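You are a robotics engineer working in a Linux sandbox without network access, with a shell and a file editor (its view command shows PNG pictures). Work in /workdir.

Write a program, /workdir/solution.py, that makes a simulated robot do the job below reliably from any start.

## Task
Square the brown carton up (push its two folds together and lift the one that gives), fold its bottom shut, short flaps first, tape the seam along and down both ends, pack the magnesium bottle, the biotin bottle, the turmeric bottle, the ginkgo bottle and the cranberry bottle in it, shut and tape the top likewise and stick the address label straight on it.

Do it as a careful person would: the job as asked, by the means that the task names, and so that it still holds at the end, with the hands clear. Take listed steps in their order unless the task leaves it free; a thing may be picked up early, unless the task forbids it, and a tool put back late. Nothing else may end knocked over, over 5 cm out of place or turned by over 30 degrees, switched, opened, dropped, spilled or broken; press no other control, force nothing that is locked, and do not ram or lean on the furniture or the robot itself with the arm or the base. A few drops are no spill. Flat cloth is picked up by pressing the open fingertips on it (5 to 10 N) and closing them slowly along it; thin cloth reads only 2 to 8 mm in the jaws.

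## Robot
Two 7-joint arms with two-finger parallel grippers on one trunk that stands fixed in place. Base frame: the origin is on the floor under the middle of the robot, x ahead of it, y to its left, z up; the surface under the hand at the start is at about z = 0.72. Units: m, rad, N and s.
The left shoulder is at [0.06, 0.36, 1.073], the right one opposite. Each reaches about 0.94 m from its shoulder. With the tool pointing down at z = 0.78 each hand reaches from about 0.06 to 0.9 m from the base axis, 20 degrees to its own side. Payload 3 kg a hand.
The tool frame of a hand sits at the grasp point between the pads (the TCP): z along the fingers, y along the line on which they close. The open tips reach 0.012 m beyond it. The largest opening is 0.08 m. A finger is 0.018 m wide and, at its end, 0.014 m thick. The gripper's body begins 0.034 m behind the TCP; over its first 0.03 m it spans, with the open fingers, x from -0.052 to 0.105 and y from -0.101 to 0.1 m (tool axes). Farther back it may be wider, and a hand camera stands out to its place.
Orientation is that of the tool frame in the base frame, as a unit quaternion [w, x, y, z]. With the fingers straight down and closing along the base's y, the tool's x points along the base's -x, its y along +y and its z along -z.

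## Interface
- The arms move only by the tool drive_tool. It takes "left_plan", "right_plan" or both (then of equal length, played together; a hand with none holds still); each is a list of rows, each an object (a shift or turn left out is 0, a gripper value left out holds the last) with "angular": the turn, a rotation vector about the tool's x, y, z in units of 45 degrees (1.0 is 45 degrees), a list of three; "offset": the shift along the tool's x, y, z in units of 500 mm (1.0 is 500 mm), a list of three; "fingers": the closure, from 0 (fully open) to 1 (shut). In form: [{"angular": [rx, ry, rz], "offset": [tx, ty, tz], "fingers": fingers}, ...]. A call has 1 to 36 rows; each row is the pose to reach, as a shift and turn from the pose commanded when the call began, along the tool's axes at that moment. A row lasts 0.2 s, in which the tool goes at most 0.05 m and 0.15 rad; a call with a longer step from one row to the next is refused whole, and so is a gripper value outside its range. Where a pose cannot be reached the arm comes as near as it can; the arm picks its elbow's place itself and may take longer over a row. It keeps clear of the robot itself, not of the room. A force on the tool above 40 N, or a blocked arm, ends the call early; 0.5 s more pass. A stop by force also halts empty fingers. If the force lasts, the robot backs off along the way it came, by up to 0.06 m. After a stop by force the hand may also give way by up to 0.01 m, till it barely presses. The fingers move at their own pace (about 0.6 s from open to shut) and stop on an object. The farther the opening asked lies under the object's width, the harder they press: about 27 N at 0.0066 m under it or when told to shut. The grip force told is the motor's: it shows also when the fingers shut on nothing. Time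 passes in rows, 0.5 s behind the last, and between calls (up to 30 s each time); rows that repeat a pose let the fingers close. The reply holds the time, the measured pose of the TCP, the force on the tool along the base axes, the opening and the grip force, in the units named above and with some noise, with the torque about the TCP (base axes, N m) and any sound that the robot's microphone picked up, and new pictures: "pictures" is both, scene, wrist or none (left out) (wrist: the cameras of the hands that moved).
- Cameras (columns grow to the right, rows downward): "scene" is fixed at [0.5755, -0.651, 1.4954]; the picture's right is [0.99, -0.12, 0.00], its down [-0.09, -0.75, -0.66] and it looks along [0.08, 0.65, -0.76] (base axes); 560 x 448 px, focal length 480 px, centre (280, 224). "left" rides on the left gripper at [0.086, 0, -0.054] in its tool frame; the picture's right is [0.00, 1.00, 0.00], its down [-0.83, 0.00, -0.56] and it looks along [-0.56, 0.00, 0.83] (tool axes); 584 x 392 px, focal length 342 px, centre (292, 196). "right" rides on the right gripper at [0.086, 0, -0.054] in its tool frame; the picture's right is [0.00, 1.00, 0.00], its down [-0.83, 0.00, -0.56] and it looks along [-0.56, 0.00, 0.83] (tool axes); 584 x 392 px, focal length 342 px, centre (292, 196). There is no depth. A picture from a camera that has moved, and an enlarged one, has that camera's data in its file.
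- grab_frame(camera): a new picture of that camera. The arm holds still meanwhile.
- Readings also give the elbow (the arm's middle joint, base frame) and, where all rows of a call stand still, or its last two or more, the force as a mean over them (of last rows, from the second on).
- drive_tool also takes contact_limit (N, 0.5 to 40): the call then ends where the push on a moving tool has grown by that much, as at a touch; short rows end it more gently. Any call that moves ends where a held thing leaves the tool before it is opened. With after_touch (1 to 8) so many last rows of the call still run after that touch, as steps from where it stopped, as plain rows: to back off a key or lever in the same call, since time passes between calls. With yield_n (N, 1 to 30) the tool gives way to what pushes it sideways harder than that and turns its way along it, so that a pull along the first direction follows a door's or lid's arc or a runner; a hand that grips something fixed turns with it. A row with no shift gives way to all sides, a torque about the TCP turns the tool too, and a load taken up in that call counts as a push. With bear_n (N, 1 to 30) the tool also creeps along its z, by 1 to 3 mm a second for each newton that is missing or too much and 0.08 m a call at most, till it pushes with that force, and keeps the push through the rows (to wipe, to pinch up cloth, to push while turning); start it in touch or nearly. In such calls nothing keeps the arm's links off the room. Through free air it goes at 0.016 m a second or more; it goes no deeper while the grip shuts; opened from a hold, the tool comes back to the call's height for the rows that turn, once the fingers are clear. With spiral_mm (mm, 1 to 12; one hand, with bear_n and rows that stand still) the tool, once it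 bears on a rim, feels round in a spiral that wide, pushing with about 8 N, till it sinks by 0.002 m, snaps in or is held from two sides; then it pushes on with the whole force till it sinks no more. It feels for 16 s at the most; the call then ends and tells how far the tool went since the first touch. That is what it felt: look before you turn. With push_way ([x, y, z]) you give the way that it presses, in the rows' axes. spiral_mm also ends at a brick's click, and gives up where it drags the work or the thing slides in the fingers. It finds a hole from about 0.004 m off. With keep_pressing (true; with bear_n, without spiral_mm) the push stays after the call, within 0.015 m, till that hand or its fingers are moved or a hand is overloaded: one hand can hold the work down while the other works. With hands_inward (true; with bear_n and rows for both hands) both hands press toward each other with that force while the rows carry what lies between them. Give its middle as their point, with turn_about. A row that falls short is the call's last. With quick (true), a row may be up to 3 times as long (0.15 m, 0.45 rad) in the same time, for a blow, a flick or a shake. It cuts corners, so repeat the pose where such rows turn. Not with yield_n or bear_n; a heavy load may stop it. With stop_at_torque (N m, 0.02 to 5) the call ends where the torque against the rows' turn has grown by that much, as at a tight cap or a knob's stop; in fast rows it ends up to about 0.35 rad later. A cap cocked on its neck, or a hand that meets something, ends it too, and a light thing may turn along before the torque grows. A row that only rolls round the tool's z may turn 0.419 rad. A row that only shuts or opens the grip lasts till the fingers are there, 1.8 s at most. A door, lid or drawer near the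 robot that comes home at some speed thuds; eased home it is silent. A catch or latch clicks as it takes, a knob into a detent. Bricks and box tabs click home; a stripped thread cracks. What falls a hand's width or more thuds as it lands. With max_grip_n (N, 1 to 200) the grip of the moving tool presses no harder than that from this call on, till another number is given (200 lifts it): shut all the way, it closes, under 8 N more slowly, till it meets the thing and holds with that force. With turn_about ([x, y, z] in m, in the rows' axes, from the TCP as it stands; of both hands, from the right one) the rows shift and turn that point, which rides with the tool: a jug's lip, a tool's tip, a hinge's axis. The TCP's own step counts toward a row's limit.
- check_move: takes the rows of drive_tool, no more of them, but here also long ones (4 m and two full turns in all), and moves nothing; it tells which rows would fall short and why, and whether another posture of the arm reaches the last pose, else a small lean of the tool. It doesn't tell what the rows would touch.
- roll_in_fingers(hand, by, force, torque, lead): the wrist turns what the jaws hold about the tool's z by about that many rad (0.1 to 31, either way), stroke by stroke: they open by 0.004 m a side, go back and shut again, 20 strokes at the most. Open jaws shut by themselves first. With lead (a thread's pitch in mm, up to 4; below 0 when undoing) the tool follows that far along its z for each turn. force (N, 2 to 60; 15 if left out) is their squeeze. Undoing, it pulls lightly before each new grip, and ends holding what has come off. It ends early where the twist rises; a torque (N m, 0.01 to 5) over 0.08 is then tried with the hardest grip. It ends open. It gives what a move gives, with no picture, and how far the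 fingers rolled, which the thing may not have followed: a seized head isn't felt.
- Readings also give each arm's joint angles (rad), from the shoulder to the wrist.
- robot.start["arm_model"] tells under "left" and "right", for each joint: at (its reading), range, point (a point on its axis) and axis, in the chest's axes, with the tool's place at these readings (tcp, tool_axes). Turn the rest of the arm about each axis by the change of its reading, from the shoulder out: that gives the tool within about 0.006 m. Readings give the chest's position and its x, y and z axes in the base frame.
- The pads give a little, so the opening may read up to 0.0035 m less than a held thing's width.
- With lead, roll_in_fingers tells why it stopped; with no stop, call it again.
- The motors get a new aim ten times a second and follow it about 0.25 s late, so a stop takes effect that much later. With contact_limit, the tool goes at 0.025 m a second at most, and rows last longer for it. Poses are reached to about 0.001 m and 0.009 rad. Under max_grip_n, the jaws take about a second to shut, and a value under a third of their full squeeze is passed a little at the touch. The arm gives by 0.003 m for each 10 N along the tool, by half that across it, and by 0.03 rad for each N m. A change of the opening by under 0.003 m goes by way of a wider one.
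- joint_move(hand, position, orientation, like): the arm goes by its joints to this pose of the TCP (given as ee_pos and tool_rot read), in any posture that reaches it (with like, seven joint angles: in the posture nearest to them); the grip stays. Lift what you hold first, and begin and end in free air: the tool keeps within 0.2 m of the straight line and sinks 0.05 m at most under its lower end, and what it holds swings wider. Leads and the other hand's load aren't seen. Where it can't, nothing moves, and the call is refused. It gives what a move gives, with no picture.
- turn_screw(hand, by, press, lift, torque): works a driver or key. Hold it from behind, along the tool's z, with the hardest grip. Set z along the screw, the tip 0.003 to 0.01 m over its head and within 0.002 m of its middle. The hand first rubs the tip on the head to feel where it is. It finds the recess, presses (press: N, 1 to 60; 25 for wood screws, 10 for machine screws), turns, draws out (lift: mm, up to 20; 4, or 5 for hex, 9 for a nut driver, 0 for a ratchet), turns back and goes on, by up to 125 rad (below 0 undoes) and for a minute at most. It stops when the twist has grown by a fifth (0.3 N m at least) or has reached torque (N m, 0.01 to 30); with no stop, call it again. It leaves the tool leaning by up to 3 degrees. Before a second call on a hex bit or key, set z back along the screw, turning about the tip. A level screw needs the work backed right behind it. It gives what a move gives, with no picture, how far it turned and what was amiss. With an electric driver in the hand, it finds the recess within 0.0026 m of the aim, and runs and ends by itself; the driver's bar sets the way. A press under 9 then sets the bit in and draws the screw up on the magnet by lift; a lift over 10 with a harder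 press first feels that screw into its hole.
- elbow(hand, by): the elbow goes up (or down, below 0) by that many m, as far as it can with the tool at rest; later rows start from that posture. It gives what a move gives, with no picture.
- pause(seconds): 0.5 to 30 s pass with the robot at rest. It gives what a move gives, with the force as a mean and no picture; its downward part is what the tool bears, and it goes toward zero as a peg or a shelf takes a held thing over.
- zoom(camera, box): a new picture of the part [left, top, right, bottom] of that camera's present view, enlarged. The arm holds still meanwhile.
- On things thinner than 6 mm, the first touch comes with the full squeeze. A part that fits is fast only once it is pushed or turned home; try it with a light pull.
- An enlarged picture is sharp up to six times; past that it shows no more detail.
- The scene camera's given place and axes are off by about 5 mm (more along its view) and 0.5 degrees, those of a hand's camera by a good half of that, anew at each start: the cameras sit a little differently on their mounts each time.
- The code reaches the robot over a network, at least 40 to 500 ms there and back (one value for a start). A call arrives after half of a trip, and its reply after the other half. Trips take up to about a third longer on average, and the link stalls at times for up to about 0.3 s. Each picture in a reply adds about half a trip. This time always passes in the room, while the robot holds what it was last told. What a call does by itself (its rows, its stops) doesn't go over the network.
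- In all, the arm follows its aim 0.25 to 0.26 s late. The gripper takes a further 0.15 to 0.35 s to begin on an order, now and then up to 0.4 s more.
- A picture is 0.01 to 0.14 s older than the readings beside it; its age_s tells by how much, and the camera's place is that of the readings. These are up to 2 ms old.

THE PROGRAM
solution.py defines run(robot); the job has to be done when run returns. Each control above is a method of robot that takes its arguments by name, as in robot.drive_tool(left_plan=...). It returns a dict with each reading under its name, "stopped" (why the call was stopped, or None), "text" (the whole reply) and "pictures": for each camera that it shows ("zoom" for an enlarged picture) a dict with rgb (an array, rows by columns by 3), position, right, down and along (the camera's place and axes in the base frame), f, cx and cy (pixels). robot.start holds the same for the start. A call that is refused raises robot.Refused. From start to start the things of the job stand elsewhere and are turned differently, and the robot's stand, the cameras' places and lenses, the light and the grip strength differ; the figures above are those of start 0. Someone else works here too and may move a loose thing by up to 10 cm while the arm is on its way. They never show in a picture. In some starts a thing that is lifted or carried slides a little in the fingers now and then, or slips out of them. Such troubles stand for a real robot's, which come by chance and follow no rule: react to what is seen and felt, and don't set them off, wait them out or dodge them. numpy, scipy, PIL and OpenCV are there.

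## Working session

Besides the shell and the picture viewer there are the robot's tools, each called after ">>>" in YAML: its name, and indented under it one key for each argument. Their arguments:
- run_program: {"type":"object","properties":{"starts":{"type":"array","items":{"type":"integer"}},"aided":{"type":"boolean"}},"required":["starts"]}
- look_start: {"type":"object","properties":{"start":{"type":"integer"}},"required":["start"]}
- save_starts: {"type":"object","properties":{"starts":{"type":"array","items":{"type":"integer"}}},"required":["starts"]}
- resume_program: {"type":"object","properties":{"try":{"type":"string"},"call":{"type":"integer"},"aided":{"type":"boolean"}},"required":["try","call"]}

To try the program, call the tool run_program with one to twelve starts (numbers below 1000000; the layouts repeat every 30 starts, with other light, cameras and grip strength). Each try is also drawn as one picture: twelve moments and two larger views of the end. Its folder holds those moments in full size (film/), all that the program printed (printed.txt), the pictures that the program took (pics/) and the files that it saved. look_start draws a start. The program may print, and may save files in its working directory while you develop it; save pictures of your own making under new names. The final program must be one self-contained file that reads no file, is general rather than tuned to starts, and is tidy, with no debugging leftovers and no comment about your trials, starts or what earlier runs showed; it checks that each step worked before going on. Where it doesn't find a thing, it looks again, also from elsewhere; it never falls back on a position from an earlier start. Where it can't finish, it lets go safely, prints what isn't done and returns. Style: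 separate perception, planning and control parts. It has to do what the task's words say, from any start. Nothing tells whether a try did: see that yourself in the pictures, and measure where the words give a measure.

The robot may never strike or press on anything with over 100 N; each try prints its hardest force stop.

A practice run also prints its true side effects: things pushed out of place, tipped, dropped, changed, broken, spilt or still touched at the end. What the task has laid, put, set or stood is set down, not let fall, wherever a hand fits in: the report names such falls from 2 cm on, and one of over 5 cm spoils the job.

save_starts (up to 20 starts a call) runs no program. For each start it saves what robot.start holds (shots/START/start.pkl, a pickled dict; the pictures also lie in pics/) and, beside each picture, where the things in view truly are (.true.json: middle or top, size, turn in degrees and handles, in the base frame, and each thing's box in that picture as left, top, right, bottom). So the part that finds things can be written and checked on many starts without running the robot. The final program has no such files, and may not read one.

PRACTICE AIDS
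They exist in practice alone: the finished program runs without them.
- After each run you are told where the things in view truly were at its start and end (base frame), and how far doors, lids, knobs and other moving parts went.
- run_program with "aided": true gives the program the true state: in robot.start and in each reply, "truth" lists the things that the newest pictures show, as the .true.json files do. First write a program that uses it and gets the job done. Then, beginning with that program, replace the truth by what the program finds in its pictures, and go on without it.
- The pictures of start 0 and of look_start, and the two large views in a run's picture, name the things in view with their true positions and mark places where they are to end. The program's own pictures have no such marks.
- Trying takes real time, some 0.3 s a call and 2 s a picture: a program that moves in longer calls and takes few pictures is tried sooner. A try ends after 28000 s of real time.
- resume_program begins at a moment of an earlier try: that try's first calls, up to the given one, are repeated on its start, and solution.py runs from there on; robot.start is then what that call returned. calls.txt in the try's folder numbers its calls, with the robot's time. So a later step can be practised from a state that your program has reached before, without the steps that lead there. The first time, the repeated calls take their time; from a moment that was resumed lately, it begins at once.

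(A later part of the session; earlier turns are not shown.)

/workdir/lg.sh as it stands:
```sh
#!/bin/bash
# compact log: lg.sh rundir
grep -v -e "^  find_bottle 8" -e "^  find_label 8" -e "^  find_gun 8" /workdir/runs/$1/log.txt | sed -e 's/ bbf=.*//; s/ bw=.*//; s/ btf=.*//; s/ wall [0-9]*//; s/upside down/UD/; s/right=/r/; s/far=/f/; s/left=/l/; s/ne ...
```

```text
truly, at the start (base frame, m): brown carton middle [0.698, -0.077, 0.722], turned -80.0 degrees; magnesium bottle middle [0.602, 0.113, 0.764], turned -71.0 degrees; brown carton inside top [0.649, -0.086, 0.798], turned -80.0 degrees; biotin bottle middle [0.634, 0.194, 0.758], turned -108.0 degrees; turmeric bottle middle [0.697, 0.091, 0.763], turned -67.0 degrees; ginkgo bottle middle [0.734, 0.205, 0.761], turned -122.0 degrees; cranberry bottle middle [0.856, 0.098, 0.762], turned -89.0 degrees; address label middle [0.932, 0.233, 0.795], turned -90.0 degrees; brown carton back bottom flap middle [0.632, -0.241, 0.731], turned to 0.0 degrees (shut 90.0, open 0.0); brown carton front bottom flap middle [0.606, -0.093, 0.722], turned to 0.0 degrees (shut 90.0, open 0.0); brown carton left bottom flap middle [0.604, -0.063, 0.728], turned to 0.0 degrees (shut 90.0, open 0.0); display hook middle [0.721, 0.363, 0.755], turned -90.0 degrees; stand post middle [0.815, 0.375, 0.809], turned -90.0 degrees; brown carton back wall middle [0.724, -0.225, 0.731], turned to 178.0 degrees (shut 90.0, open 0.0); display hook middle [0.721, 0.415, 0.755], turned -90.0 degrees; brown carton left wall middle [0.693, -0.047, 0.728], turned to 2.0 degrees (shut 90.0, open 0.0)
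truly, at the end (base frame, m): brown carton middle [0.622, -0.052, 0.777], turned 2.0 degrees; address label middle [0.623, -0.16, 0.835], turned -87.0 degrees; brown carton left top flap middle [0.559, -0.13, 0.829], turned to 89.8 degrees (shut 90.0, open 0.0); brown carton front top flap middle [0.623, -0.09, 0.833], turned to 90.2 degrees (shut 90.0, open 0.0); brown carton back top flap middle [0.632, -0.167, 0.833], turned to 90.1 degrees (shut 90.0, open 0.0); brown carton left wall middle [0.521, -0.133, 0.777], turned to 87.8 degrees (shut 90.0, open 0.0); brown carton back wall middle [0.634, -0.205, 0.777], turned to 92.2 degrees (shut 90.0, open 0.0); brown carton right top flap middle [0.696, -0.127, 0.829], turned to 89.8 degrees (shut 90.0, open 0.0); brown carton right wall middle [0.734, -0.124, 0.777], turned to 87.8 degrees (shut 90.0, open 0.0)
truly, parts that move: brown carton back bottom flap turns from 90 (shut) to 0 (open) degrees: 0 at the start, -1.5 to 90.3 on the way, 90 at the end; brown carton front bottom flap turns from 90 (shut) to 0 (open) degrees: 0 at the start, -1.5 to 90.3 on the way, 90 at the end; brown carton left bottom flap turns from 90 (shut) to 0 (open) degrees: 0 at the start, 0 to 90.9 on the way, 89.7 at the end; brown carton back wall turns from 90 (shut) to 0 (open) degrees: 178 at the start, 45 to 178 on the way, 92.2 at the end; brown carton left wall turns from 90 (shut) to 0 (open) degrees: 2 at the start, 2 to 87.9 on the way, 87.8 at the end; brown carton left top flap turns from 90 (shut) to 0 (open) degrees: 0 at the start, 0 to 102.8 on the way, 89.8 at the end; brown carton front top flap turns from 90 (shut) to 0 (open) degrees: 0 at the start, -158.3 to 90.3 on the way, 90.2 at the end; brown carton right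 bottom flap turns from 90 (shut) to 0 (open) degrees: -0 at the start, -0 to 92.2 on the way, 89.7 at the end
Trying again: injected
Trying again: the fingers did not catch the cranberry bottle
Trying again: injected
The carton is packed, taped and labelled.

start 94: the program ran to its end; ended at 1019 s after 578 calls; force stops 0; side effects: none; picture: runs/081_start94/film.png
truly, at the start (base frame, m): brown carton middle [0.692, -0.09, 0.722], turned -70.0 degrees; magnesium bottle middle [0.6, 0.132, 0.764], turned -85.0 degrees; brown carton inside top [0.646, -0.107, 0.798], turned -70.0 degrees; biotin bottle middle [0.628, 0.218, 0.758], turned -108.0 degrees; turmeric bottle middle [0.716, 0.114, 0.763], turned -73.0 degrees; ginkgo bottle middle [0.747, 0.254, 0.761], turned -74.0 degrees; cranberry bottle middle [0.834, 0.028, 0.762], turned -78.0 degrees; address label middle [0.929, 0.211, 0.795], turned -79.0 degrees; brown carton back bottom flap middle [0.656, -0.263, 0.731], turned to 0.0 degrees (shut 90.0, open 0.0); brown carton front bottom flap middle [0.604, -0.122, 0.722], turned to 0.0 degrees (shut 90.0, open 0.0); brown carton right bottom flap middle [0.67, -0.29, 0.724], turned to -0.0 degrees (shut 90.0, open 0.0); brown carton left bottom flap middle [0.598, -0.092, 0.728], turned to 0.0 degrees (shut 90.0, open 0.0); brown carton back wall middle [0.744, -0.23, 0.731], turned to 178.0 degrees (shut 90.0, open 0.0); brown carton left wall middle [0.682, -0.061, 0.728], turned to 2.0 degrees (shut 90.0, open 0.0); display hook middle [0.721, 0.363, 0.755], turned -90.0 degrees; brown carton back top flap middle [0.832, -0.198, 0.731], turned to 0.0 degrees (shut 90.0, open 0.0)
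truly, at the end (base frame, m): brown carton middle [0.625, -0.048, 0.777], turned -2.0 degrees; magnesium bottle middle [0.625, -0.126, 0.767], turned -87.0 degrees; biotin bottle middle [0.574, -0.155, 0.765], turned -109.0 degrees; turmeric bottle middle [0.674, -0.101, 0.77], turned -165.0 degrees; ginkgo bottle middle [0.577, -0.097, 0.768], turned -77.0 degrees; cranberry bottle middle [0.676, -0.16, 0.769], turned -82.0 degrees; address label middle [0.929, 0.211, 0.795], turned -79.0 degrees; brown carton left top flap middle [0.519, -0.121, 0.867], turned to 0.1 degrees (shut 90.0, open 0.0); brown carton back top flap middle [0.624, -0.24, 0.833], turned to -89.6 degrees (shut 90.0, open 0.0); brown carton front top flap middle [0.627, -0.01, 0.832], turned to -91.2 degrees (shut 90.0, open 0.0); brown carton left wall middle [0.518, -0.121, 0.777], turned to 87.5 degrees (shut 90.0, open 0.0); brown carton back wall middle [0.625, -0.202, 0.777], turned to 92.5 degrees (shut 90.0, open 0.0); brown carton right top flap middle [0.732, -0.129, 0.867], turned to -0.1 degrees (shut 90.0, open 0.0); brown carton left bottom flap middle [0.557, -0.121, 0.725], turned to 89.7 degrees (shut 90.0, open 0.0); brown carton back bottom flap middle [0.627, -0.164, 0.722], turned to 90.0 degrees (shut 90.0, open 0.0); brown carton front bottom flap middle [0.624, -0.086, 0.722], turned to 90.0 degrees (shut 90.0, open 0.0)
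truly, parts that move: brown carton back bottom flap turns from 90 (shut) to 0 (open) degrees: 0 at the start, -1.5 to 90.3 on the way, 90 at the end; brown carton front bottom flap turns from 90 (shut) to 0 (open) degrees: 0 at the start, -1.5 to 90.3 on the way, 90 at the end; brown carton right bottom flap turns from 90 (shut) to 0 (open) degrees: -0 at the start, -0 to 92.3 on the way, 89.7 at the end; brown carton left bottom flap turns from 90 (shut) to 0 (open) degrees: 0 at the start, 0 to 91.4 on the way, 89.7 at the end; brown carton back wall turns from 90 (shut) to 0 (open) degrees: 178 at the start, 45 to 178 on the way, 92.5 at the end; brown carton left wall turns from 90 (shut) to 0 (open) degrees: 2 at the start, 2 to 135 on the way, 87.5 at the end; brown carton back top flap turns from 90 (shut) to 0 (open) degrees: 0 at the start, -159.8 to 2.9 on the way, -89.6 at the end; brown carton left top flap turns from 90 (shut) to 0 (open) degrees: 0 at the start, 0 to 0.1 on the way, 0.1 at the end
Trying again: injected
Trying again: the fingers did not catch the ginkgo bottle
Trying again: the fingers did not catch the turmeric bottle
Trying again: injected

start 97: the program ran to its end; ended at 687 s after 387 calls; force stops 0; side effects: order turmeric was dropped, not set down; turmeric bottle was let fall 9 cm into its place; picture: runs/081_start97/film.png
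truly, at the start (base frame, m): brown carton middle [0.744, -0.03, 0.722], turned -93.0 degrees; magnesium bottle middle [0.607, 0.13, 0.764], turned -75.0 degrees; brown carton inside top [0.694, -0.027, 0.798], turned -93.0 degrees; biotin bottle middle [0.685, 0.232, 0.758], turned -102.0 degrees; turmeric bottle middle [0.7, 0.128, 0.763], turned -59.0 degrees; ginkgo bottle middle [0.766, 0.242, 0.761], turned -114.0 degrees; cranberry bottle middle [0.824, 0.147, 0.762], turned -115.0 degrees; address label middle [0.935, 0.201, 0.795], turned -80.0 degrees; brown carton back bottom flap middle [0.643, -0.175, 0.731], turned to 0.0 degrees (shut 90.0, open 0.0); brown carton back wall middle [0.737, -0.179, 0.731], turned to 178.0 degrees (shut 90.0, open 0.0); brown carton front bottom flap middle [0.65, -0.025, 0.722], turned to 0.0 degrees (shut 90.0, open 0.0); brown carton left bottom flap middle [0.655, 0.005, 0.728], turned to 0.0 degrees (shut 90.0, open 0.0); brown carton back top flap middle [0.83, -0.184, 0.731], turned to 0.0 degrees (shut 90.0, open 0.0); brown carton left wall middle [0.745, 0.0, 0.728], turned to 2.0 degrees (shut 90.0, open 0.0); display hook middle [0.721, 0.363, 0.755], turned -90.0 degrees; display hook middle [0.721, 0.415, 0.755], turned -90.0 degrees
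truly, at the end (base frame, m): brown carton middle [0.623, -0.046, 0.777], turned 0.0 degrees; magnesium bottle middle [0.626, -0.118, 0.768], turned -76.0 degrees; biotin bottle middle [0.575, -0.152, 0.765], turned -102.0 degrees; turmeric bottle middle [0.579, -0.088, 0.77], turned -60.0 degrees; ginkgo bottle middle [0.766, 0.242, 0.761], turned -114.0 degrees; cranberry bottle middle [0.824, 0.147, 0.762], turned -115.0 degrees; address label middle [0.935, 0.201, 0.795], turned -80.0 degrees; brown carton back top flap middle [0.631, -0.237, 0.835], turned to -87.4 degrees (shut 90.0, open 0.0); display hook middle [0.721, 0.363, 0.755], turned -90.0 degrees; stand post middle [0.815, 0.375, 0.809], turned -90.0 degrees; brown carton left top flap middle [0.52, -0.123, 0.867], turned to 0.1 degrees (shut 90.0, open 0.0); display hook middle [0.721, 0.415, 0.755], turned -90.0 degrees; stand post middle [0.815, 0.455, 0.809], turned -90.0 degrees; display hook middle [0.721, 0.467, 0.755], turned -90.0 degrees; brown carton front top flap middle [0.623, -0.007, 0.834], turned to -87.8 degrees (shut 90.0, open 0.0); parts holder middle [0.755, 0.415, 0.742], turned -90.0 degrees
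truly, parts that move: brown carton back bottom flap turns from 90 (shut) to 0 (open) degrees: 0 at the start, -1.5 to 90.3 on the way, 89.9 at the end; brown carton back wall turns from 90 (shut) to 0 (open) degrees: 178 at the start, 45 to 178 on the way, 92.4 at the end; brown carton front bottom flap turns from 90 (shut) to 0 (open) degrees: 0 at the start, -1.5 to 90.3 on the way, 90.1 at the end; brown carton left bottom flap turns from 90 (shut) to 0 (open) degrees: 0 at the start, 0 to 90.8 on the way, 89.7 at the end; brown carton back top flap turns from 90 (shut) to 0 (open) degrees: 0 at the start, -163.9 to 2.1 on the way, -87.4 at the end; brown carton left wall turns from 90 (shut) to 0 (open) degrees: 2 at the start, 2 to 87.9 on the way, 87.6 at the end; brown carton left top flap turns from 90 (shut) to 0 (open) degrees: 0 at the start, 0 to 0.1 on the way, 0.1 at the end; brown carton front top flap turns from 90 (shut) to 0 (open) degrees: 0 at the start, -164.5 to 1.8 on the way, -87.8 at the end
Trying again: injected
Giving up: the turmeric bottle is nowhere to be seen
Not done: packing the turmeric bottle; packing the ginkgo bottle; packing the cranberry bottle; shutting and taping the top; sticking the label on

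start 50: the program ran to its end; ended at 1031 s after 612 calls; force stops 0; side effects: order magnesium was dropped, not set down; magnesium bottle was let fall 14 cm into its place; picture: runs/081_start50/film.png
truly, at the start (base frame, m): brown carton middle [0.735, -0.06, 0.722], turned -90.0 degrees; magnesium bottle middle [0.625, 0.125, 0.764], turned -80.0 degrees; brown carton inside top [0.685, -0.06, 0.798], turned -90.0 degrees; biotin bottle middle [0.655, 0.21, 0.758], turned -105.0 degrees; turmeric bottle middle [0.715, 0.125, 0.763], turned -65.0 degrees; ginkgo bottle middle [0.755, 0.21, 0.761], turned -90.0 degrees; cranberry bottle middle [0.805, 0.125, 0.762], turned -98.0 degrees; address label middle [0.93, 0.165, 0.795], turned -90.0 degrees; display hook middle [0.721, 0.363, 0.755], turned -90.0 degrees; brown carton back bottom flap middle [0.641, -0.21, 0.731], turned to 0.0 degrees (shut 90.0, open 0.0); brown carton right bottom flap middle [0.645, -0.24, 0.724], turned to -0.0 degrees (shut 90.0, open 0.0); display hook middle [0.721, 0.415, 0.755], turned -90.0 degrees; stand post middle [0.815, 0.375, 0.809], turned -90.0 degrees; display hook middle [0.721, 0.467, 0.755], turned -90.0 degrees; parts holder middle [0.755, 0.415, 0.742], turned -90.0 degrees; brown carton front bottom flap middle [0.641, -0.06, 0.722], turned to 0.0 degrees (shut 90.0, open 0.0)
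truly, at the end (base frame, m): brown carton middle [0.624, -0.046, 0.777], turned 0.0 degrees; address label middle [0.62, -0.152, 0.835], turned -90.0 degrees; brown carton left top flap middle [0.558, -0.121, 0.829], turned to 89.8 degrees (shut 90.0, open 0.0); brown carton front top flap middle [0.624, -0.084, 0.833], turned to 90.2 degrees (shut 90.0, open 0.0); brown carton back top flap middle [0.63, -0.161, 0.833], turned to 90.1 degrees (shut 90.0, open 0.0); brown carton left wall middle [0.52, -0.123, 0.777], turned to 87.6 degrees (shut 90.0, open 0.0); brown carton back wall middle [0.63, -0.199, 0.777], turned to 92.4 degrees (shut 90.0, open 0.0); brown carton right top flap middle [0.696, -0.124, 0.829], turned to 89.9 degrees (shut 90.0, open 0.0); brown carton right wall middle [0.734, -0.123, 0.777], turned to 87.6 degrees (shut 90.0, open 0.0)
truly, parts that move: brown carton back bottom flap turns from 90 (shut) to 0 (open) degrees: 0 at the start, -1.5 to 90.3 on the way, 90 at the end; brown carton right bottom flap turns from 90 (shut) to 0 (open) degrees: -0 at the start, -0 to 91.9 on the way, 89.7 at the end; brown carton front bottom flap turns from 90 (shut) to 0 (open) degrees: 0 at the start, -1.5 to 90.3 on the way, 90 at the end; brown carton left bottom flap turns from 90 (shut) to 0 (open) degrees: 0 at the start, 0 to 91.4 on the way, 89.7 at the end; brown carton back wall turns from 90 (shut) to 0 (open) degrees: 178 at the start, 45 to 178 on the way, 92.4 at the end; brown carton right wall turns from 90 (shut) to 0 (open) degrees: 2 at the start, 2 to 135 on the way, 87.6 at the end; brown carton left wall turns from 90 (shut) to 0 (open) degrees: 2 at the start, 2 to 87.9 on the way, 87.6 at the end; brown carton left top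 flap turns from 90 (shut) to 0 (open) degrees: 0 at the start, 0 to 101.1 on the way, 89.8 at the end
Trying again: the fingers did not catch the magnesium bottle
Trying again: injected
Trying again: injected
The carton is packed, taped and labelled.

start 100: the program ran to its end; ended at 947 s after 521 calls; force stops 0; side effects: none; picture: runs/081_start100/film.png
truly, at the start (base frame, m): brown carton middle [0.687, -0.041, 0.722], turned -99.0 degrees; magnesium bottle middle [0.629, 0.133, 0.764], turned -58.0 degrees; brown carton inside top [0.638, -0.033, 0.798], turned -99.0 degrees; biotin bottle middle [0.627, 0.226, 0.758], turned -136.0 degrees; turmeric bottle middle [0.719, 0.121, 0.763], turned -67.0 degrees; ginkgo bottle middle [0.74, 0.246, 0.761], turned -69.0 degrees; cranberry bottle middle [0.824, 0.101, 0.762], turned -102.0 degrees; address label middle [0.926, 0.249, 0.795], turned -65.0 degrees; brown carton back bottom flap middle [0.57, -0.174, 0.731], turned to 0.0 degrees (shut 90.0, open 0.0); brown carton back wall middle [0.663, -0.189, 0.731], turned to 178.0 degrees (shut 90.0, open 0.0); brown carton right bottom flap middle [0.569, -0.204, 0.724], turned to -0.0 degrees (shut 90.0, open 0.0); brown carton right wall middle [0.658, -0.219, 0.724], turned to 2.0 degrees (shut 90.0, open 0.0); brown carton back top flap middle [0.756, -0.204, 0.731], turned to 0.0 degrees (shut 90.0, open 0.0); display hook middle [0.721, 0.363, 0.755], turned -90.0 degrees; brown carton front bottom flap middle [0.594, -0.026, 0.722], turned to 0.0 degrees (shut 90.0, open 0.0); brown carton right top flap middle [0.747, -0.233, 0.724], turned to -0.0 degrees (shut 90.0, open 0.0)
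truly, at the end (base frame, m): brown carton middle [0.627, -0.04, 0.777], turned -1.0 degrees; address label middle [0.625, -0.146, 0.835], turned -91.0 degrees; brown carton left top flap middle [0.56, -0.115, 0.829], turned to 89.9 degrees (shut 90.0, open 0.0); brown carton front top flap middle [0.626, -0.079, 0.833], turned to 90.2 degrees (shut 90.0, open 0.0); brown carton back top flap middle [0.631, -0.156, 0.833], turned to 90.2 degrees (shut 90.0, open 0.0); brown carton left wall middle [0.522, -0.116, 0.777], turned to 87.6 degrees (shut 90.0, open 0.0); brown carton back wall middle [0.631, -0.194, 0.777], turned to 92.4 degrees (shut 90.0, open 0.0); brown carton right top flap middle [0.697, -0.12, 0.829], turned to 89.9 degrees (shut 90.0, open 0.0); brown carton right wall middle [0.735, -0.119, 0.777], turned to 87.6 degrees (shut 90.0, open 0.0)
truly, parts that move: brown carton back bottom flap turns from 90 (shut) to 0 (open) degrees: 0 at the start, -1.5 to 90.3 on the way, 90 at the end; brown carton back wall turns from 90 (shut) to 0 (open) degrees: 178 at the start, 45 to 178 on the way, 92.4 at the end; brown carton right bottom flap turns from 90 (shut) to 0 (open) degrees: -0 at the start, -0 to 91.8 on the way, 89.7 at the end; brown carton right wall turns from 90 (shut) to 0 (open) degrees: 2 at the start, 2 to 135 on the way, 87.6 at the end; brown carton back top flap turns from 90 (shut) to 0 (open) degrees: 0 at the start, -162 to 90.7 on the way, 90.2 at the end; brown carton front bottom flap turns from 90 (shut) to 0 (open) degrees: 0 at the start, -1.5 to 90.3 on the way, 90 at the end; brown carton right top flap turns from 90 (shut) to 0 (open) degrees: -0 at the start, -0 to 102.6 on the way, 89.9 at the end; brown carton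 left bottom flap turns from 90 (shut) to 0 (open) degrees: 0 at the start, 0 to 90.9 on the way, 89.7 at the end
The carton is packed, taped and labelled.

start 101: the program ran to its end; ended at 1279 s after 757 calls; force stops 0; side effects: order magnesium was dropped, not set down; magnesium bottle was let fall 5 cm into its place; picture: runs/081_start101/film.png
truly, at the start (base frame, m): brown carton middle [0.677, -0.1, 0.722], turned -81.0 degrees; magnesium bottle middle [0.615, 0.064, 0.764], turned -65.0 degrees; brown carton inside top [0.628, -0.108, 0.798], turned -81.0 degrees; biotin bottle middle [0.646, 0.216, 0.758], turned -135.0 degrees; turmeric bottle middle [0.698, 0.089, 0.763], turned -48.0 degrees; ginkgo bottle middle [0.733, 0.191, 0.761], turned -85.0 degrees; cranberry bottle middle [0.857, 0.082, 0.762], turned -120.0 degrees; address label middle [0.923, 0.215, 0.795], turned -97.0 degrees; brown carton back bottom flap middle [0.608, -0.263, 0.731], turned to 0.0 degrees (shut 90.0, open 0.0); brown carton right bottom flap middle [0.617, -0.292, 0.724], turned to -0.0 degrees (shut 90.0, open 0.0); brown carton front bottom flap middle [0.584, -0.115, 0.722], turned to 0.0 degrees (shut 90.0, open 0.0); brown carton back wall middle [0.701, -0.248, 0.731], turned to 178.0 degrees (shut 90.0, open 0.0); brown carton left bottom flap middle [0.583, -0.085, 0.728], turned to 0.0 degrees (shut 90.0, open 0.0); brown carton right wall middle [0.706, -0.278, 0.724], turned to 2.0 degrees (shut 90.0, open 0.0); brown carton left wall middle [0.672, -0.07, 0.728], turned to 2.0 degrees (shut 90.0, open 0.0); display hook middle [0.721, 0.363, 0.755], turned -90.0 degrees
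truly, at the end (base frame, m): brown carton middle [0.6, -0.047, 0.777], turned 5.0 degrees; address label middle [0.604, -0.152, 0.835], turned -86.0 degrees; brown carton left top flap middle [0.54, -0.127, 0.829], turned to 89.9 degrees (shut 90.0, open 0.0); brown carton front top flap middle [0.603, -0.085, 0.833], turned to 90.2 degrees (shut 90.0, open 0.0); brown carton back top flap middle [0.615, -0.161, 0.833], turned to 90.1 degrees (shut 90.0, open 0.0); brown carton left wall middle [0.503, -0.132, 0.777], turned to 87.6 degrees (shut 90.0, open 0.0); brown carton back wall middle [0.618, -0.199, 0.777], turned to 92.4 degrees (shut 90.0, open 0.0); brown carton right top flap middle [0.678, -0.119, 0.829], turned to 89.9 degrees (shut 90.0, open 0.0); brown carton right wall middle [0.715, -0.114, 0.777], turned to 87.6 degrees (shut 90.0, open 0.0)
truly, parts that move: brown carton back bottom flap turns from 90 (shut) to 0 (open) degrees: 0 at the start, -1.5 to 90.3 on the way, 90 at the end; brown carton right bottom flap turns from 90 (shut) to 0 (open) degrees: -0 at the start, -0 to 92.3 on the way, 89.7 at the end; brown carton front bottom flap turns from 90 (shut) to 0 (open) degrees: 0 at the start, -1.5 to 90.3 on the way, 90 at the end; brown carton back wall turns from 90 (shut) to 0 (open) degrees: 178 at the start, 45 to 178 on the way, 92.4 at the end; brown carton left bottom flap turns from 90 (shut) to 0 (open) degrees: 0 at the start, 0 to 91.3 on the way, 89.7 at the end; brown carton right wall turns from 90 (shut) to 0 (open) degrees: 2 at the start, 2 to 135 on the way, 87.6 at the end; brown carton left wall turns from 90 (shut) to 0 (open) degrees: 2 at the start, 2 to 87.7 on the way, 87.6 at the end; brown carton left top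 flap turns from 90 (shut) to 0 (open) degrees: 0 at the start, 0 to 101.1 on the way, 89.9 at the end
Trying again: injected
Trying again: injected
Trying again: the tape did not catch
Trying again: injected
The carton is packed, taped and labelled.

start 102: the program ran to its end; ended at 1168 s after 617 calls; force stops 0; side effects: none; picture: runs/081_start102/film.png
truly, at the start (base frame, m): brown carton middle [0.698, -0.077, 0.722], turned -80.0 degrees; magnesium bottle middle [0.602, 0.113, 0.764], turned -71.0 degrees; brown carton inside top [0.649, -0.086, 0.798], turned -80.0 degrees; biotin bottle middle [0.634, 0.194, 0.758], turned -108.0 degrees; turmeric bottle middle [0.697, 0.091, 0.763], turned -67.0 degrees; ginkgo bottle middle [0.734, 0.205, 0.761], turned -122.0 degrees; cranberry bottle middle [0.856, 0.098, 0.762], turned -89.0 degrees; address label middle [0.932, 0.233, 0.795], turned -90.0 degrees; display hook middle [0.721, 0.363, 0.755], turned -90.0 degrees; stand post middle [0.815, 0.375, 0.809], turned -90.0 degrees; display hook middle [0.721, 0.415, 0.755], turned -90.0 degrees; brown carton back bottom flap middle [0.632, -0.241, 0.731], turned to 0.0 degrees (shut 90.0, open 0.0); parts holder middle [0.755, 0.415, 0.742], turned -90.0 degrees; display hook middle [0.721, 0.467, 0.755], turned -90.0 degrees; brown carton right bottom flap middle [0.641, -0.27, 0.724], turned to -0.0 degrees (shut 90.0, open 0.0); stand post middle [0.815, 0.455, 0.809], turned -90.0 degrees
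truly, at the end (base frame, m): brown carton middle [0.627, -0.058, 0.778], turned -2.0 degrees; magnesium bottle middle [0.587, 0.033, 0.764], turned -75.0 degrees; biotin bottle middle [0.628, -0.133, 0.762], turned -109.0 degrees; turmeric bottle middle [0.576, -0.157, 0.77], turned -69.0 degrees; ginkgo bottle middle [0.577, -0.101, 0.768], turned -125.0 degrees; cranberry bottle middle [0.677, -0.155, 0.769], turned -88.0 degrees; address label middle [0.932, 0.233, 0.795], turned -90.0 degrees; brown carton left top flap middle [0.521, -0.132, 0.867], turned to 0.0 degrees (shut 90.0, open 0.0); brown carton front top flap middle [0.628, -0.02, 0.835], turned to -87.8 degrees (shut 90.0, open 0.0); brown carton back top flap middle [0.627, -0.25, 0.835], turned to -86.4 degrees (shut 90.0, open 0.0); brown carton left wall middle [0.521, -0.131, 0.778], turned to 87.6 degrees (shut 90.0, open 0.0); brown carton back wall middle [0.628, -0.211, 0.777], turned to 92.4 degrees (shut 90.0, open 0.0); brown carton right top flap middle [0.735, -0.138, 0.867], turned to -0.2 degrees (shut 90.0, open 0.0); brown carton front bottom flap middle [0.626, -0.096, 0.722], turned to 90.0 degrees (shut 90.0, open 0.0); brown carton back bottom flap middle [0.63, -0.173, 0.722], turned to 89.9 degrees (shut 90.0, open 0.0); brown carton right wall middle [0.734, -0.138, 0.778], turned to 87.6 degrees (shut 90.0, open 0.0)
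truly, parts that move: brown carton back bottom flap turns from 90 (shut) to 0 (open) degrees: 0 at the start, -1.5 to 90.3 on the way, 89.9 at the end; brown carton right bottom flap turns from 90 (shut) to 0 (open) degrees: -0 at the start, -0 to 92.3 on the way, 89.7 at the end; brown carton left bottom flap turns from 90 (shut) to 0 (open) degrees: 0 at the start, 0 to 91.5 on the way, 89.7 at the end; brown carton front bottom flap turns from 90 (shut) to 0 (open) degrees: 0 at the start, -1.4 to 90.3 on the way, 90 at the end; brown carton back wall turns from 90 (shut) to 0 (open) degrees: 178 at the start, 45 to 178 on the way, 92.4 at the end; brown carton left wall turns from 90 (shut) to 0 (open) degrees: 2 at the start, 2 to 87.9 on the way, 87.6 at the end; brown carton right wall turns from 90 (shut) to 0 (open) degrees: 2 at the start, 2 to 135 on the way, 87.6 at the end; brown carton left top flap turns from 90 (shut) to 0 (open) degrees: 0 at the start, 0 to 0 on the way, 0 at the end
Trying again: the fingers did not catch the magnesium bottle
Trying again: the fingers did not catch the magnesium bottle
Trying again: the fingers did not catch the magnesium bottle

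start 95: the program ran to its end; ended at 1040 s after 549 calls; force stops 0; side effects: order biotin was dropped, not set down; biotin bottle was let fall 15 cm into its place; picture: runs/081_start95/film.png
truly, at the start (base frame, m): brown carton middle [0.708, -0.083, 0.722], turned -91.0 degrees; magnesium bottle middle [0.616, 0.142, 0.764], turned -96.0 degrees; brown carton inside top [0.659, -0.082, 0.798], turned -91.0 degrees; biotin bottle middle [0.671, 0.218, 0.758], turned -86.0 degrees; turmeric bottle middle [0.696, 0.104, 0.763], turned -62.0 degrees; ginkgo bottle middle [0.756, 0.234, 0.761], turned -69.0 degrees; cranberry bottle middle [0.793, 0.077, 0.762], turned -64.0 degrees; address label middle [0.912, 0.233, 0.795], turned -97.0 degrees; brown carton back bottom flap middle [0.612, -0.232, 0.731], turned to 0.0 degrees (shut 90.0, open 0.0); brown carton front bottom flap middle [0.614, -0.082, 0.722], turned to 0.0 degrees (shut 90.0, open 0.0); brown carton left bottom flap middle [0.619, -0.052, 0.728], turned to 0.0 degrees (shut 90.0, open 0.0); brown carton back wall middle [0.706, -0.233, 0.731], turned to 178.0 degrees (shut 90.0, open 0.0); display hook middle [0.721, 0.363, 0.755], turned -90.0 degrees; brown carton left wall middle [0.709, -0.053, 0.728], turned to 2.0 degrees (shut 90.0, open 0.0); display hook middle [0.721, 0.415, 0.755], turned -90.0 degrees; stand post middle [0.815, 0.375, 0.809], turned -90.0 degrees
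truly, at the end (base frame, m): brown carton middle [0.63, -0.062, 0.778], turned -5.0 degrees; magnesium bottle middle [0.631, -0.145, 0.767], turned -104.0 degrees; brown carton inside top [0.624, -0.139, 0.728], turned -5.0 degrees; biotin bottle middle [0.545, -0.122, 0.748], turned -12.0 degrees; turmeric bottle middle [0.673, -0.179, 0.77], turned 114.0 degrees; ginkgo bottle middle [0.683, -0.115, 0.768], turned -71.0 degrees; cranberry bottle middle [0.577, -0.163, 0.769], turned -142.0 degrees; address label middle [0.912, 0.233, 0.795], turned -97.0 degrees; brown carton left top flap middle [0.519, -0.13, 0.867], turned to -1.4 degrees (shut 90.0, open 0.0); brown carton back top flap middle [0.618, -0.254, 0.835], turned to -87.1 degrees (shut 90.0, open 0.0); brown carton front top flap middle [0.634, -0.025, 0.836], turned to -86.1 degrees (shut 90.0, open 0.0); brown carton left wall middle [0.52, -0.13, 0.777], turned to 88.1 degrees (shut 90.0, open 0.0); brown carton back wall middle [0.622, -0.216, 0.777], turned to 91.9 degrees (shut 90.0, open 0.0); brown carton right top flap middle [0.733, -0.149, 0.867], turned to -0.3 degrees (shut 90.0, open 0.0); brown carton left bottom flap middle [0.558, -0.132, 0.726], turned to 89.7 degrees (shut 90.0, open 0.0); brown carton back bottom flap middle [0.625, -0.178, 0.722], turned to 89.9 degrees (shut 90.0, open 0.0)
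truly, parts that move: brown carton back bottom flap turns from 90 (shut) to 0 (open) degrees: 0 at the start, -1.5 to 90.3 on the way, 89.9 at the end; brown carton front bottom flap turns from 90 (shut) to 0 (open) degrees: 0 at the start, -1.5 to 90.3 on the way, 89.9 at the end; brown carton left bottom flap turns from 90 (shut) to 0 (open) degrees: 0 at the start, 0 to 91.3 on the way, 89.7 at the end; brown carton back wall turns from 90 (shut) to 0 (open) degrees: 178 at the start, 45 to 178 on the way, 91.9 at the end; brown carton left wall turns from 90 (shut) to 0 (open) degrees: 2 at the start, 2 to 88.4 on the way, 88.1 at the end; brown carton left top flap turns from 90 (shut) to 0 (open) degrees: 0 at the start, -2.2 to 0.2 on the way, -1.4 at the end; brown carton back top flap turns from 90 (shut) to 0 (open) degrees: 0 at the start, -161.1 to 2 on the way, -87.1 at the end; brown carton right wall turns from 90 (shut) to 0 (open) degrees: 2 at the start, 2 to 135 on the way, 88.1 at the end
Trying again: injected
Trying again: there is no room in the carton for the cranberry bottle
Trying again: injected
Trying again: the fingers did not catch the cranberry bottle

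start 103: the program ran to its end; ended at 1315 s after 680 calls; force stops 0; side effects: none; picture: runs/081_start103/film.png
truly, at the start (base frame, m): brown carton middle [0.735, -0.06, 0.722], turned -90.0 degrees; magnesium bottle middle [0.625, 0.125, 0.764], turned -80.0 degrees; brown carton inside top [0.685, -0.06, 0.798], turned -90.0 degrees; biotin bottle middle [0.655, 0.21, 0.758], turned -105.0 degrees; turmeric bottle middle [0.715, 0.125, 0.763], turned -65.0 degrees; ginkgo bottle middle [0.755, 0.21, 0.761], turned -90.0 degrees; cranberry bottle middle [0.805, 0.125, 0.762], turned -98.0 degrees; address label middle [0.93, 0.165, 0.795], turned -90.0 degrees; brown carton back bottom flap middle [0.641, -0.21, 0.731], turned to 0.0 degrees (shut 90.0, open 0.0); brown carton back wall middle [0.735, -0.21, 0.731], turned to 178.0 degrees (shut 90.0, open 0.0); brown carton front bottom flap middle [0.641, -0.06, 0.722], turned to 0.0 degrees (shut 90.0, open 0.0); brown carton left bottom flap middle [0.645, -0.03, 0.728], turned to 0.0 degrees (shut 90.0, open 0.0); brown carton left wall middle [0.735, -0.03, 0.728], turned to 2.0 degrees (shut 90.0, open 0.0); brown carton back top flap middle [0.829, -0.21, 0.731], turned to 0.0 degrees (shut 90.0, open 0.0); brown carton front top flap middle [0.829, -0.06, 0.722], turned to 0.0 degrees (shut 90.0, open 0.0); brown carton left top flap middle [0.825, -0.03, 0.728], turned to 0.0 degrees (shut 90.0, open 0.0)
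truly, at the end (base frame, m): brown carton middle [0.626, -0.037, 0.777], turned 0.0 degrees; address label middle [0.623, -0.142, 0.835], turned -90.0 degrees; brown carton left top flap middle [0.56, -0.113, 0.829], turned to 89.8 degrees (shut 90.0, open 0.0); brown carton front top flap middle [0.626, -0.075, 0.833], turned to 90.1 degrees (shut 90.0, open 0.0); brown carton back top flap middle [0.631, -0.153, 0.833], turned to 90.1 degrees (shut 90.0, open 0.0); brown carton left wall middle [0.522, -0.114, 0.777], turned to 87.9 degrees (shut 90.0, open 0.0); brown carton back wall middle [0.631, -0.191, 0.777], turned to 92.1 degrees (shut 90.0, open 0.0); brown carton right top flap middle [0.697, -0.115, 0.829], turned to 89.8 degrees (shut 90.0, open 0.0); brown carton right wall middle [0.735, -0.114, 0.777], turned to 87.9 degrees (shut 90.0, open 0.0)
truly, parts that move: brown carton back bottom flap turns from 90 (shut) to 0 (open) degrees: 0 at the start, -1.5 to 90.3 on the way, 90 at the end; brown carton back wall turns from 90 (shut) to 0 (open) degrees: 178 at the start, 45 to 178 on the way, 92.1 at the end; brown carton front bottom flap turns from 90 (shut) to 0 (open) degrees: 0 at the start, -1.5 to 90.3 on the way, 90 at the end; brown carton left bottom flap turns from 90 (shut) to 0 (open) degrees: 0 at the start, 0 to 91.8 on the way, 89.7 at the end; brown carton left wall turns from 90 (shut) to 0 (open) degrees: 2 at the start, 2 to 88 on the way, 87.9 at the end; brown carton back top flap turns from 90 (shut) to 0 (open) degrees: 0 at the start, -163.5 to 90.7 on the way, 90.1 at the end; brown carton front top flap turns from 90 (shut) to 0 (open) degrees: 0 at the start, -164 to 90.3 on the way, 90.1 at the end; brown carton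 left top flap turns from 90 (shut) to 0 (open) degrees: 0 at the start, 0 to 101.1 on the way, 89.8 at the end
Trying again: the tape did not catch
Trying again: the fingers did not catch the ginkgo bottle
Trying again: injected
Trying again: injected
The carton is packed, taped and labelled.
```

```bash
cd /workdir; for s in 93 97 42 50 95 101 102 94; do echo == $s; grep -h -e inside -e INJECT runs/081_start$s/log.txt | cut -c1-200; done; echo; ./lg.sh 081_start102 150 | sed -n '/STEP pack/,$p' | head -70
```

```text
== 93
INJECT 473 turmeric [ 0.579 -0.091  0.887]
  inside 491 turmeric {'mag': 879, 'bio': 879, 'tur': 0, 'gin': 0, 'cra': 0} [0.579, -0.088, 0.77]
== 97
INJECT 313 turmeric [ 0.579 -0.088  0.856]
  inside 331 turmeric {'mag': 900, 'bio': 900, 'tur': 0, 'gin': 0, 'cra': 0} [0.579, -0.088, 0.77]
== 42
INJECT 340 biotin [ 0.595 -0.025  0.95 ]
  inside 358 biotin {'mag': 475, 'bio': 756, 'tur': 0, 'gin': 0, 'cra': 192} [0.567, -0.108, 0.748]
INJECT 428 cranberry [0.752 0.14  0.849]
  inside 445 cranberry {'mag': 479, 'bio': 708, 'tur': 0, 'gin': 0, 'cra': 212} [0.745, 0.133, 0.762]
== 50
INJECT 316 magnesium [0.586 0.194 0.95 ]
  inside 332 magnesium {'mag': 0, 'bio': 0, 'tur': 0, 'gin': 0, 'cra': 0} [0.596, 0.199, 0.764]
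INJECT 358 magnesium [ 0.624 -0.124  0.95 ]
  inside 375 magnesium {'mag': 1140, 'bio': 1140, 'tur': 0, 'gin': 0, 'cra': 0} [0.625, -0.121, 0.768]
== 95
INJECT 323 biotin [ 0.603 -0.05   0.95 ]
  inside 341 biotin {'mag': 448, 'bio': 508, 'tur': 0, 'gin': 0, 'cra': 0} [0.557, -0.127, 0.748]
INJECT 441 cranberry [0.763 0.014 0.95 ]
  inside 457 cranberry {'mag': 208, 'bio': 396, 'tur': 272, 'gin': 0, 'cra': 0} [0.721, 0.065, 0.743]
== 101
INJECT 325 magnesium [ 0.623 -0.129  0.826]
  inside 342 magnesium {'mag': 1132, 'bio': 1132, 'tur': 0, 'gin': 0, 'cra': 0} [0.623, -0.117, 0.768]
INJECT 371 turmeric [ 0.59  -0.077  0.95 ]
  inside 389 turmeric {'mag': 1168, 'bio': 1168, 'tur': 0, 'gin': 0, 'cra': 0} [0.621, -0.029, 0.878]
INJECT 553 gun [ 0.79  -0.339  0.906]
== 102
== 94
INJECT 364 turmeric [0.716 0.114 0.95 ]
  inside 381 turmeric {'mag': 0, 'bio': 0, 'tur': 0, 'gin': 0, 'cra': 0} [0.768, 0.087, 0.744]
INJECT 496 turmeric [0.761 0.163 0.758]
  inside 512 turmeric {'mag': 0, 'bio': 0, 'tur': 0, 'gin': 0, 'cra': 0} [0.763, 0.155, 0.744]

STEP pack call 315 t=631
  find_bottle 318 magnesium stance=upright x=0.601 y=0.113 yaw=0 floor=1 err [-1.  0.]
PRINT Trying again: the fingers did not catch the magnesium
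  see 330 upright x=0.626 y=-0.121 yaw=-0 c92 r-86 f1 l-87 n-1 sup 0.91 err [-1.  1.  0.] -0
STEP pack call 330 t=655
  find_bottle 333 magnesium stance=upright x=0.586 y=0.033 yaw=0 floor=1 err [-0.  0.]
  find_bottle 337 magnesium stance=upright x=0.585 y=0.033 yaw=0 floor=1 err [-1.  0.]
  find_bottle 341 magnesium stance=upright x=0.585 y=0.033 yaw=0 floor=1 err [-1.  0.]
  find_bottle 345 magnesium None ([0.586, 0.033, 0.764], 0)
  find_bottle 349 magnesium stance=upright x=0.586 y=0.033 yaw=0 floor=1 err [ 0. -0.]
  find_bottle 353 magnesium None ([0.586, 0.033, 0.764], 0)
  find_bottle 357 magnesium stance=upright x=0.586 y=0.033 yaw=0 floor=1 err [-0. -0.]
  find_bottle 361 magnesium None ([0.586, 0.033, 0.764], 0)
  find_bottle 365 magnesium stance=upright x=0.586 y=0.033 yaw=0 floor=1 err [ 0. -0.]
  find_bottle 369 magnesium None ([0.586, 0.033, 0.764], 0)
  find_bottle 373 magnesium stance=upright x=0.586 y=0.033 yaw=0 floor=1 err [ 0. -0.]
  find_bottle 377 magnesium None ([0.586, 0.033, 0.764], 0)
  find_bottle 381 magnesium stance=upright x=0.586 y=0.033 yaw=0 floor=1 err [ 0. -0.]
  find_bottle 385 magnesium None ([0.586, 0.033, 0.764], 0)
  find_bottle 389 magnesium stance=upright x=0.586 y=0.033 yaw=0 floor=1 err [ 0. -0.]
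  find_bottle 393 magnesium None ([0.586, 0.033, 0.764], 0)
  find_bottle 397 magnesium stance=upright x=0.586 y=0.033 yaw=0 floor=1 err [ 0. -0.]
  find_bottle 401 magnesium None ([0.586, 0.033, 0.764], 0)
  find_bottle 405 magnesium stance=upright x=0.586 y=0.033 yaw=0 floor=1 err [ 0. -0.]
  find_bottle 409 magnesium None ([0.586, 0.033, 0.764], 0)
  find_bottle 413 magnesium None ([0.586, 0.033, 0.764], 0)
  find_bottle 417 magnesium stance=upright x=0.586 y=0.035 yaw=0 floor=1 err [-0.  2.]
  find_bottle 421 magnesium stance=upright x=0.586 y=0.033 yaw=0 floor=1 err [ 0. -0.]
  see 428 upright x=0.626 y=-0.121 yaw=-0 c92 r-86 f1 l-87 n-1 sup 0.90 err [-1.  0.  0.] -0
STEP pack call 428 t=823
  find_bottle 431 magnesium None ([0.586, 0.033, 0.764], 0)
  find_bottle 435 magnesium stance=upright x=0.586 y=0.033 yaw=0 floor=1 err [ 0. -0.]
  find_bottle 439 magnesium None ([0.586, 0.033, 0.764], 0)
  find_bottle 443 magnesium stance=upright x=0.586 y=0.033 yaw=0 floor=1 err [ 0. -0.]
  find_bottle 447 magnesium None ([0.586, 0.033, 0.764], 0)
  find_bottle 451 magnesium x=0.800 y=0.435 yaw=-35 stance=lying floor=1 err [214. 402.]
  find_bottle 455 magnesium None ([0.586, 0.033, 0.764], 0)
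  find_bottle 459 magnesium stance=upright x=0.584 y=0.036 yaw=0 floor=1 err [-2.  3.]
  find_bottle 463 magnesium stance=upright x=0.586 y=0.033 yaw=0 floor=1 err [ 0. -0.]
  find_bottle 467 magnesium None ([0.586, 0.033, 0.764], 0)
  find_bottle 471 magnesium stance=upright x=0.586 y=0.033 yaw=0 floor=1 err [ 0. -0.]
  find_bottle 475 magnesium None ([0.586, 0.033, 0.764], 0)
  find_bottle 479 magnesium stance=upright x=0.586 y=0.033 yaw=0 floor=1 err [ 0. -0.]
  find_bottle 483 magnesium None ([0.586, 0.033, 0.764], 0)
  find_bottle 487 magnesium stance=upright x=0.586 y=0.033 yaw=0 floor=1 err [ 0. -0.]
  find_bottle 491 magnesium None ([0.586, 0.033, 0.764], 0)
  find_bottle 495 magnesium stance=upright x=0.586 y=0.033 yaw=0 floor=1 err [ 0. -0.]
  find_bottle 499 magnesium None ([0.586, 0.033, 0.764], 0)
  find_bottle 503 magnesium stance=upright x=0.586 y=0.033 yaw=0 floor=1 err [ 0. -0.]
  find_bottle 507 magnesium None ([0.586, 0.033, 0.764], 0)
  find_bottle 511 magnesium x=0.800 y=0.435 yaw=-35 stance=lying floor=1 err [214. 402.]
  find_bottle 515 magnesium None ([0.586, 0.033, 0.764], 0)
  find_bottle 519 magnesium stance=upright x=0.584 y=0.036 yaw=0 floor=1 err [-2.  3.]
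  find_bottle 523 magnesium x=0.805 y=0.443 yaw=-25 stance=lying floor=1 err [219. 410.]
  find_bottle 527 biotin stance=upright x=0.634 y=0.194 yaw=0 floor=1 err [-0. -0.]
  see 532 upright x=0.626 y=-0.121 yaw=-0 c93 r-87 f0 l-87 n-0 sup 0.96 err [-1.  1.  0.] -0 fbf=90 ftf=-88
  see 541 upright x=0.626 y=-0.121 yaw=-0 c92 r-86 f1 l-87 n-1 sup 0.91 err [-1.  0.  0.] -0
STEP pack call 541 t=1024
  find_bottle 545 turmeric stance=upright x=0.697 y=0.091 yaw=0 floor=1 err [0. 0.]
  see 550 upright x=0.626 y=-0.121 yaw=-0 c93 r-87 f0 l-88 n-0 sup 0.92 err [-1.  1.  0.] -0
  find_bottle 556 ginkgo stance=upright x=0.736 y=0.206 yaw=0 floor=1 err [2. 1.]
  see 561 upright x=0.625 y=-0.125 yaw=1 c93 r-89 f-0 l-87 n-0 sup 0.87 err [-0.  3. -1.] -0 ftf=-87
  find_bottle 569 cranberry stance=upright x=0.770 y=0.124 yaw=0 floor=1 err [-1. -0.]
  see 574 upright x=0.625 y=-0.124 yaw=1 c93 r-89 f1 l-88 n-0 sup 0.90 err [-1.  3.  0.] -0 fbf=90 ftf=-87 rbf=90 rw=88
  find_bottle 582 magnesium None ([0.586, 0.033, 0.764], 0)
  find_bottle 586 magnesium stance=upright x=0.586 y=0.034 yaw=0 floor=1 err [-0.  1.]
  find_bottle 590 magnesium stance=upright x=0.586 y=0.033 yaw=0 floor=1 err [0. 0.]
  find_bottle 592 magnesium stance=upright x=0.586 y=0.032 yaw=0 floor=1 err [ 0. -1.]
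PRINT Trying again: the fingers did not catch the magnesium
  see 603 upright x=0.626 y=-0.133 yaw=-2 c92 r-86 f1 l-87 n-1 sup 0.89 err [-0. -0. -1.] -0
```

```bash
cd /workdir; for s in 90 101 103; do echo "== $s"; ./lg.sh 081_start$s 170 | grep -B7 -A3 -e "no way there; nothing moved$" -e "did not catch$" | head -24; done; echo == 93;  ./lg.sh 081_start93 150 | grep -B8 -A2 -e "did not catch the cran" -e "no tape"
```

```text
== 90
STEP draw_near call 31 t=60
  find_gun 34 red tape gun x=0.792 y=-0.420 yaw=5 err [-1. -1.]
  seat 42 {'aside': -0.0006, 'sink': 0.0028, 'pivot': -0.6161} [-27.6  17.1   3.1]
  see 52 lying x=0.661 y=-0.081 yaw=18 c2 r0 f0 l0 n0 sup 1.00 err [-1.  1. -0.] 0
STEP draw_near call 52 t=93
  see 64 lying x=0.628 y=-0.128 yaw=2 c2 r0 f0 l0 n0 sup 0.98 err [-0.  1. -0.] 0
STEP push_folds call 64 t=116
REFUSED come:1531 it found no way there; nothing moved
PRINT Trying again: it found no way there; nothing moved
  see 68 lying x=0.628 y=-0.128 yaw=2 c2 r0 f0 l0 n0 sup 0.97 err [-0.  1. -0.] 0
STEP push_folds call 68 t=120
  see 97 lying x=0.627 y=-0.141 yaw=2 c17 r0 f0 l0 n0 sup 0.93 err [-1.  1. -0.] 0
== 101
STEP shut_top call 451 t=761
  see 477 upright x=0.625 y=-0.134 yaw=2 c92 r90 f88 l90 n88 sup 0.98 err [-0. -0.  0.] 1
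  find_gun 480 red tape gun x=0.772 y=-0.455 yaw=5 
  seat 488 {'aside': 0.002, 'sink': 0.0025, 'pivot': -0.2542} [-27.1  17.1   3.9]
  seat 491 {'aside': 0.0013, 'sink': 0.0087, 'pivot': 4.2444} [-26.8  17.6   5.2]
  roll 494 7 6 [ 3. -0.  0.] grip 41
  roll 501 10 10 [ 0. -0. -2.] grip 41
PRINT Trying again: the tape did not catch
  see 526 upright x=0.616 y=-0.131 yaw=1 c92 r24 f88 l23 n88 sup 0.96 err [-1. -1.  0.] 0
STEP shut_top call 526 t=902
  see 540 upright x=0.616 y=-0.129 yaw=3 c92 r90 f88 l90 n88 sup 0.97 err [-1. -0.  0.] 1
== 103
STEP seal call 141 t=295
  see 148 UD x=0.654 y=-0.122 yaw=0 c88 r90 f88 l89 n88 sup 0.99 err [-0.  2.  0.] -1
  find_gun 151 red tape gun x=0.779 y=-0.426 yaw=10 
  seat 159 {'aside': 0.0029, 'sink': -0.0025, 'pivot': -3.7504} [-27.7  16.8   3.8]
  seat 162 {'aside': 0.0011, 'sink': 0.0027, 'pivot': 3.3996} [-27.9  17.4   3.9]
  roll 165 7 6 [-2. -2.  0.] grip 39
  roll 172 11 10 [-3. -2. -3.] grip 38
PRINT Trying again: the tape did not catch
  see 198 UD x=0.642 y=-0.121 yaw=-0 c88 r51 f88 l51 n88 sup 0.78 err [-0.  0.  0.] -0
STEP seal call 198 t=395
  see 205 UD x=0.642 y=-0.121 yaw=-1 c88 r90 f88 l89 n88 sup 0.98 err [-0.  1.  0.] -1
== 93
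  see 13 lying x=0.702 y=-0.097 yaw=-10 c3 r0 f0 l0 n0 sup 0.99 err [ 1.  0. -0.] 0
STEP make_room call 13 t=17
  find_bottle 17 cranberry stance=upright x=0.838 y=0.040 yaw=0 floor=1 err [-0.  0.]
PRINT Trying again: the fingers did not catch the cranberry
  see 30 lying x=0.702 y=-0.096 yaw=-10 c4 r0 f0 l0 n0 sup 0.99 err [ 1.  1. -0.] 0
STEP make_room call 30 t=47
--
  seat 222 {'aside': 0.0011, 'sink': 0.0059, 'pivot': -2.9562} [-27.   16.9   4.5]
  seat 225 {'aside': 0.0017, 'sink': 0.0063, 'pivot': 4.2734} [-27.   17.5   5.6]
  roll 228 8 6 [-3. -0.  1.] grip 37
  TEXT 244 follow:1335 heard: snap, rip
  roll 236 11 10 [-4. -0. -3.] grip 37
  roll 250 26 19 [ 5. -0. -4.] grip 37
  TEXT 278 tear_off:1349 heard: snap
  see 292 UD x=0.656 y=-0.124 yaw=2 c87 r88 f88 l88 n88 sup 0.97 err [ 1. -2.  0.] 1
PRINT The bottom has no tape down the far end
  see 299 UD x=0.655 y=-0.124 yaw=2 c88 r90 f88 l88 n88 sup 0.72 err [-1. -2.  0.] 1
STEP seal call 299 t=549
```

```bash
cd /workdir; for s in 42 50 103 94; do echo "== $s"; ./lg.sh 081_start$s 150 | grep -B3 -A5 -e "did not catch the" | grep -v "^  see" | head -24; done
```

```text
== 42
  find_bottle 384 ginkgo stance=upright x=0.735 y=0.204 yaw=0 floor=1 err [ 1. -1.]
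  find_bottle 396 cranberry stance=upright x=0.773 y=0.118 yaw=0 floor=1 err [ 0. -2.]
PRINT Trying again: the fingers did not catch the cranberry
STEP pack call 408 t=705
  find_bottle 411 cranberry stance=upright x=0.836 y=0.089 yaw=0 floor=1 err [-1. -1.]
  find_bottle 415 cranberry stance=upright x=0.836 y=0.089 yaw=0 floor=1 err [-1. -1.]
  find_bottle 419 cranberry stance=upright x=0.836 y=0.088 yaw=0 floor=1 err [-1. -2.]
== 50
STEP pack call 280 t=486
  find_bottle 283 magnesium stance=upright x=0.624 y=0.123 yaw=0 floor=1 err [-1. -2.]
PRINT Trying again: the fingers did not catch the magnesium
STEP pack call 295 t=506
  find_bottle 298 magnesium stance=upright x=0.586 y=0.194 yaw=0 floor=1 err [ 0. -2.]
  find_bottle 302 magnesium stance=upright x=0.587 y=0.194 yaw=0 floor=1 err [ 1. -2.]
  find_bottle 306 magnesium stance=upright x=0.587 y=0.195 yaw=0 floor=1 err [ 1. -1.]
== 103
  find_bottle 362 turmeric stance=upright x=0.714 y=0.126 yaw=0 floor=1 err [-1.  1.]
  find_bottle 375 ginkgo stance=upright x=0.756 y=0.210 yaw=0 floor=1 err [ 1. -0.]
PRINT Trying again: the fingers did not catch the ginkgo
STEP pack call 387 t=765
  find_bottle 390 ginkgo stance=upright x=0.796 y=0.289 yaw=0 floor=1 err [ 1. -1.]
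  find_bottle 394 ginkgo stance=upright x=0.795 y=0.288 yaw=0 floor=1 err [ 0. -2.]
  find_bottle 398 ginkgo stance=upright x=0.794 y=0.289 yaw=0 floor=1 err [-1. -1.]
== 94
STEP pack call 398 t=699
  find_bottle 402 ginkgo stance=upright x=0.748 y=0.254 yaw=0 floor=1 err [1. 0.]
PRINT Trying again: the fingers did not catch the ginkgo
STEP pack call 415 t=728
  find_bottle 419 ginkgo stance=upright x=0.668 y=0.296 yaw=0 floor=1 err [ 4. -0.]
  find_bottle 425 ginkgo stance=upright x=0.665 y=0.295 yaw=0 floor=1 err [ 1. -1.]
  find_bottle 429 ginkgo stance=upright x=0.664 y=0.295 yaw=0 floor=1 err [ 0. -1.]
--
  find_bottle 446 cranberry stance=upright x=0.775 y=0.168 yaw=0 floor=1 err [ 1. -1.]
  find_bottle 459 turmeric x=0.769 y=0.086 yaw=-29 stance=lying floor=1 err [ 1. -1.] tilt 90
PRINT Trying again: the fingers did not catch the turmeric
STEP spread_flaps call 473 t=838
STEP pack call 483 t=863
  find_bottle 488 turmeric x=0.774 y=0.088 yaw=-29 stance=lying floor=1 err [ 1. -1.] tilt 90
```

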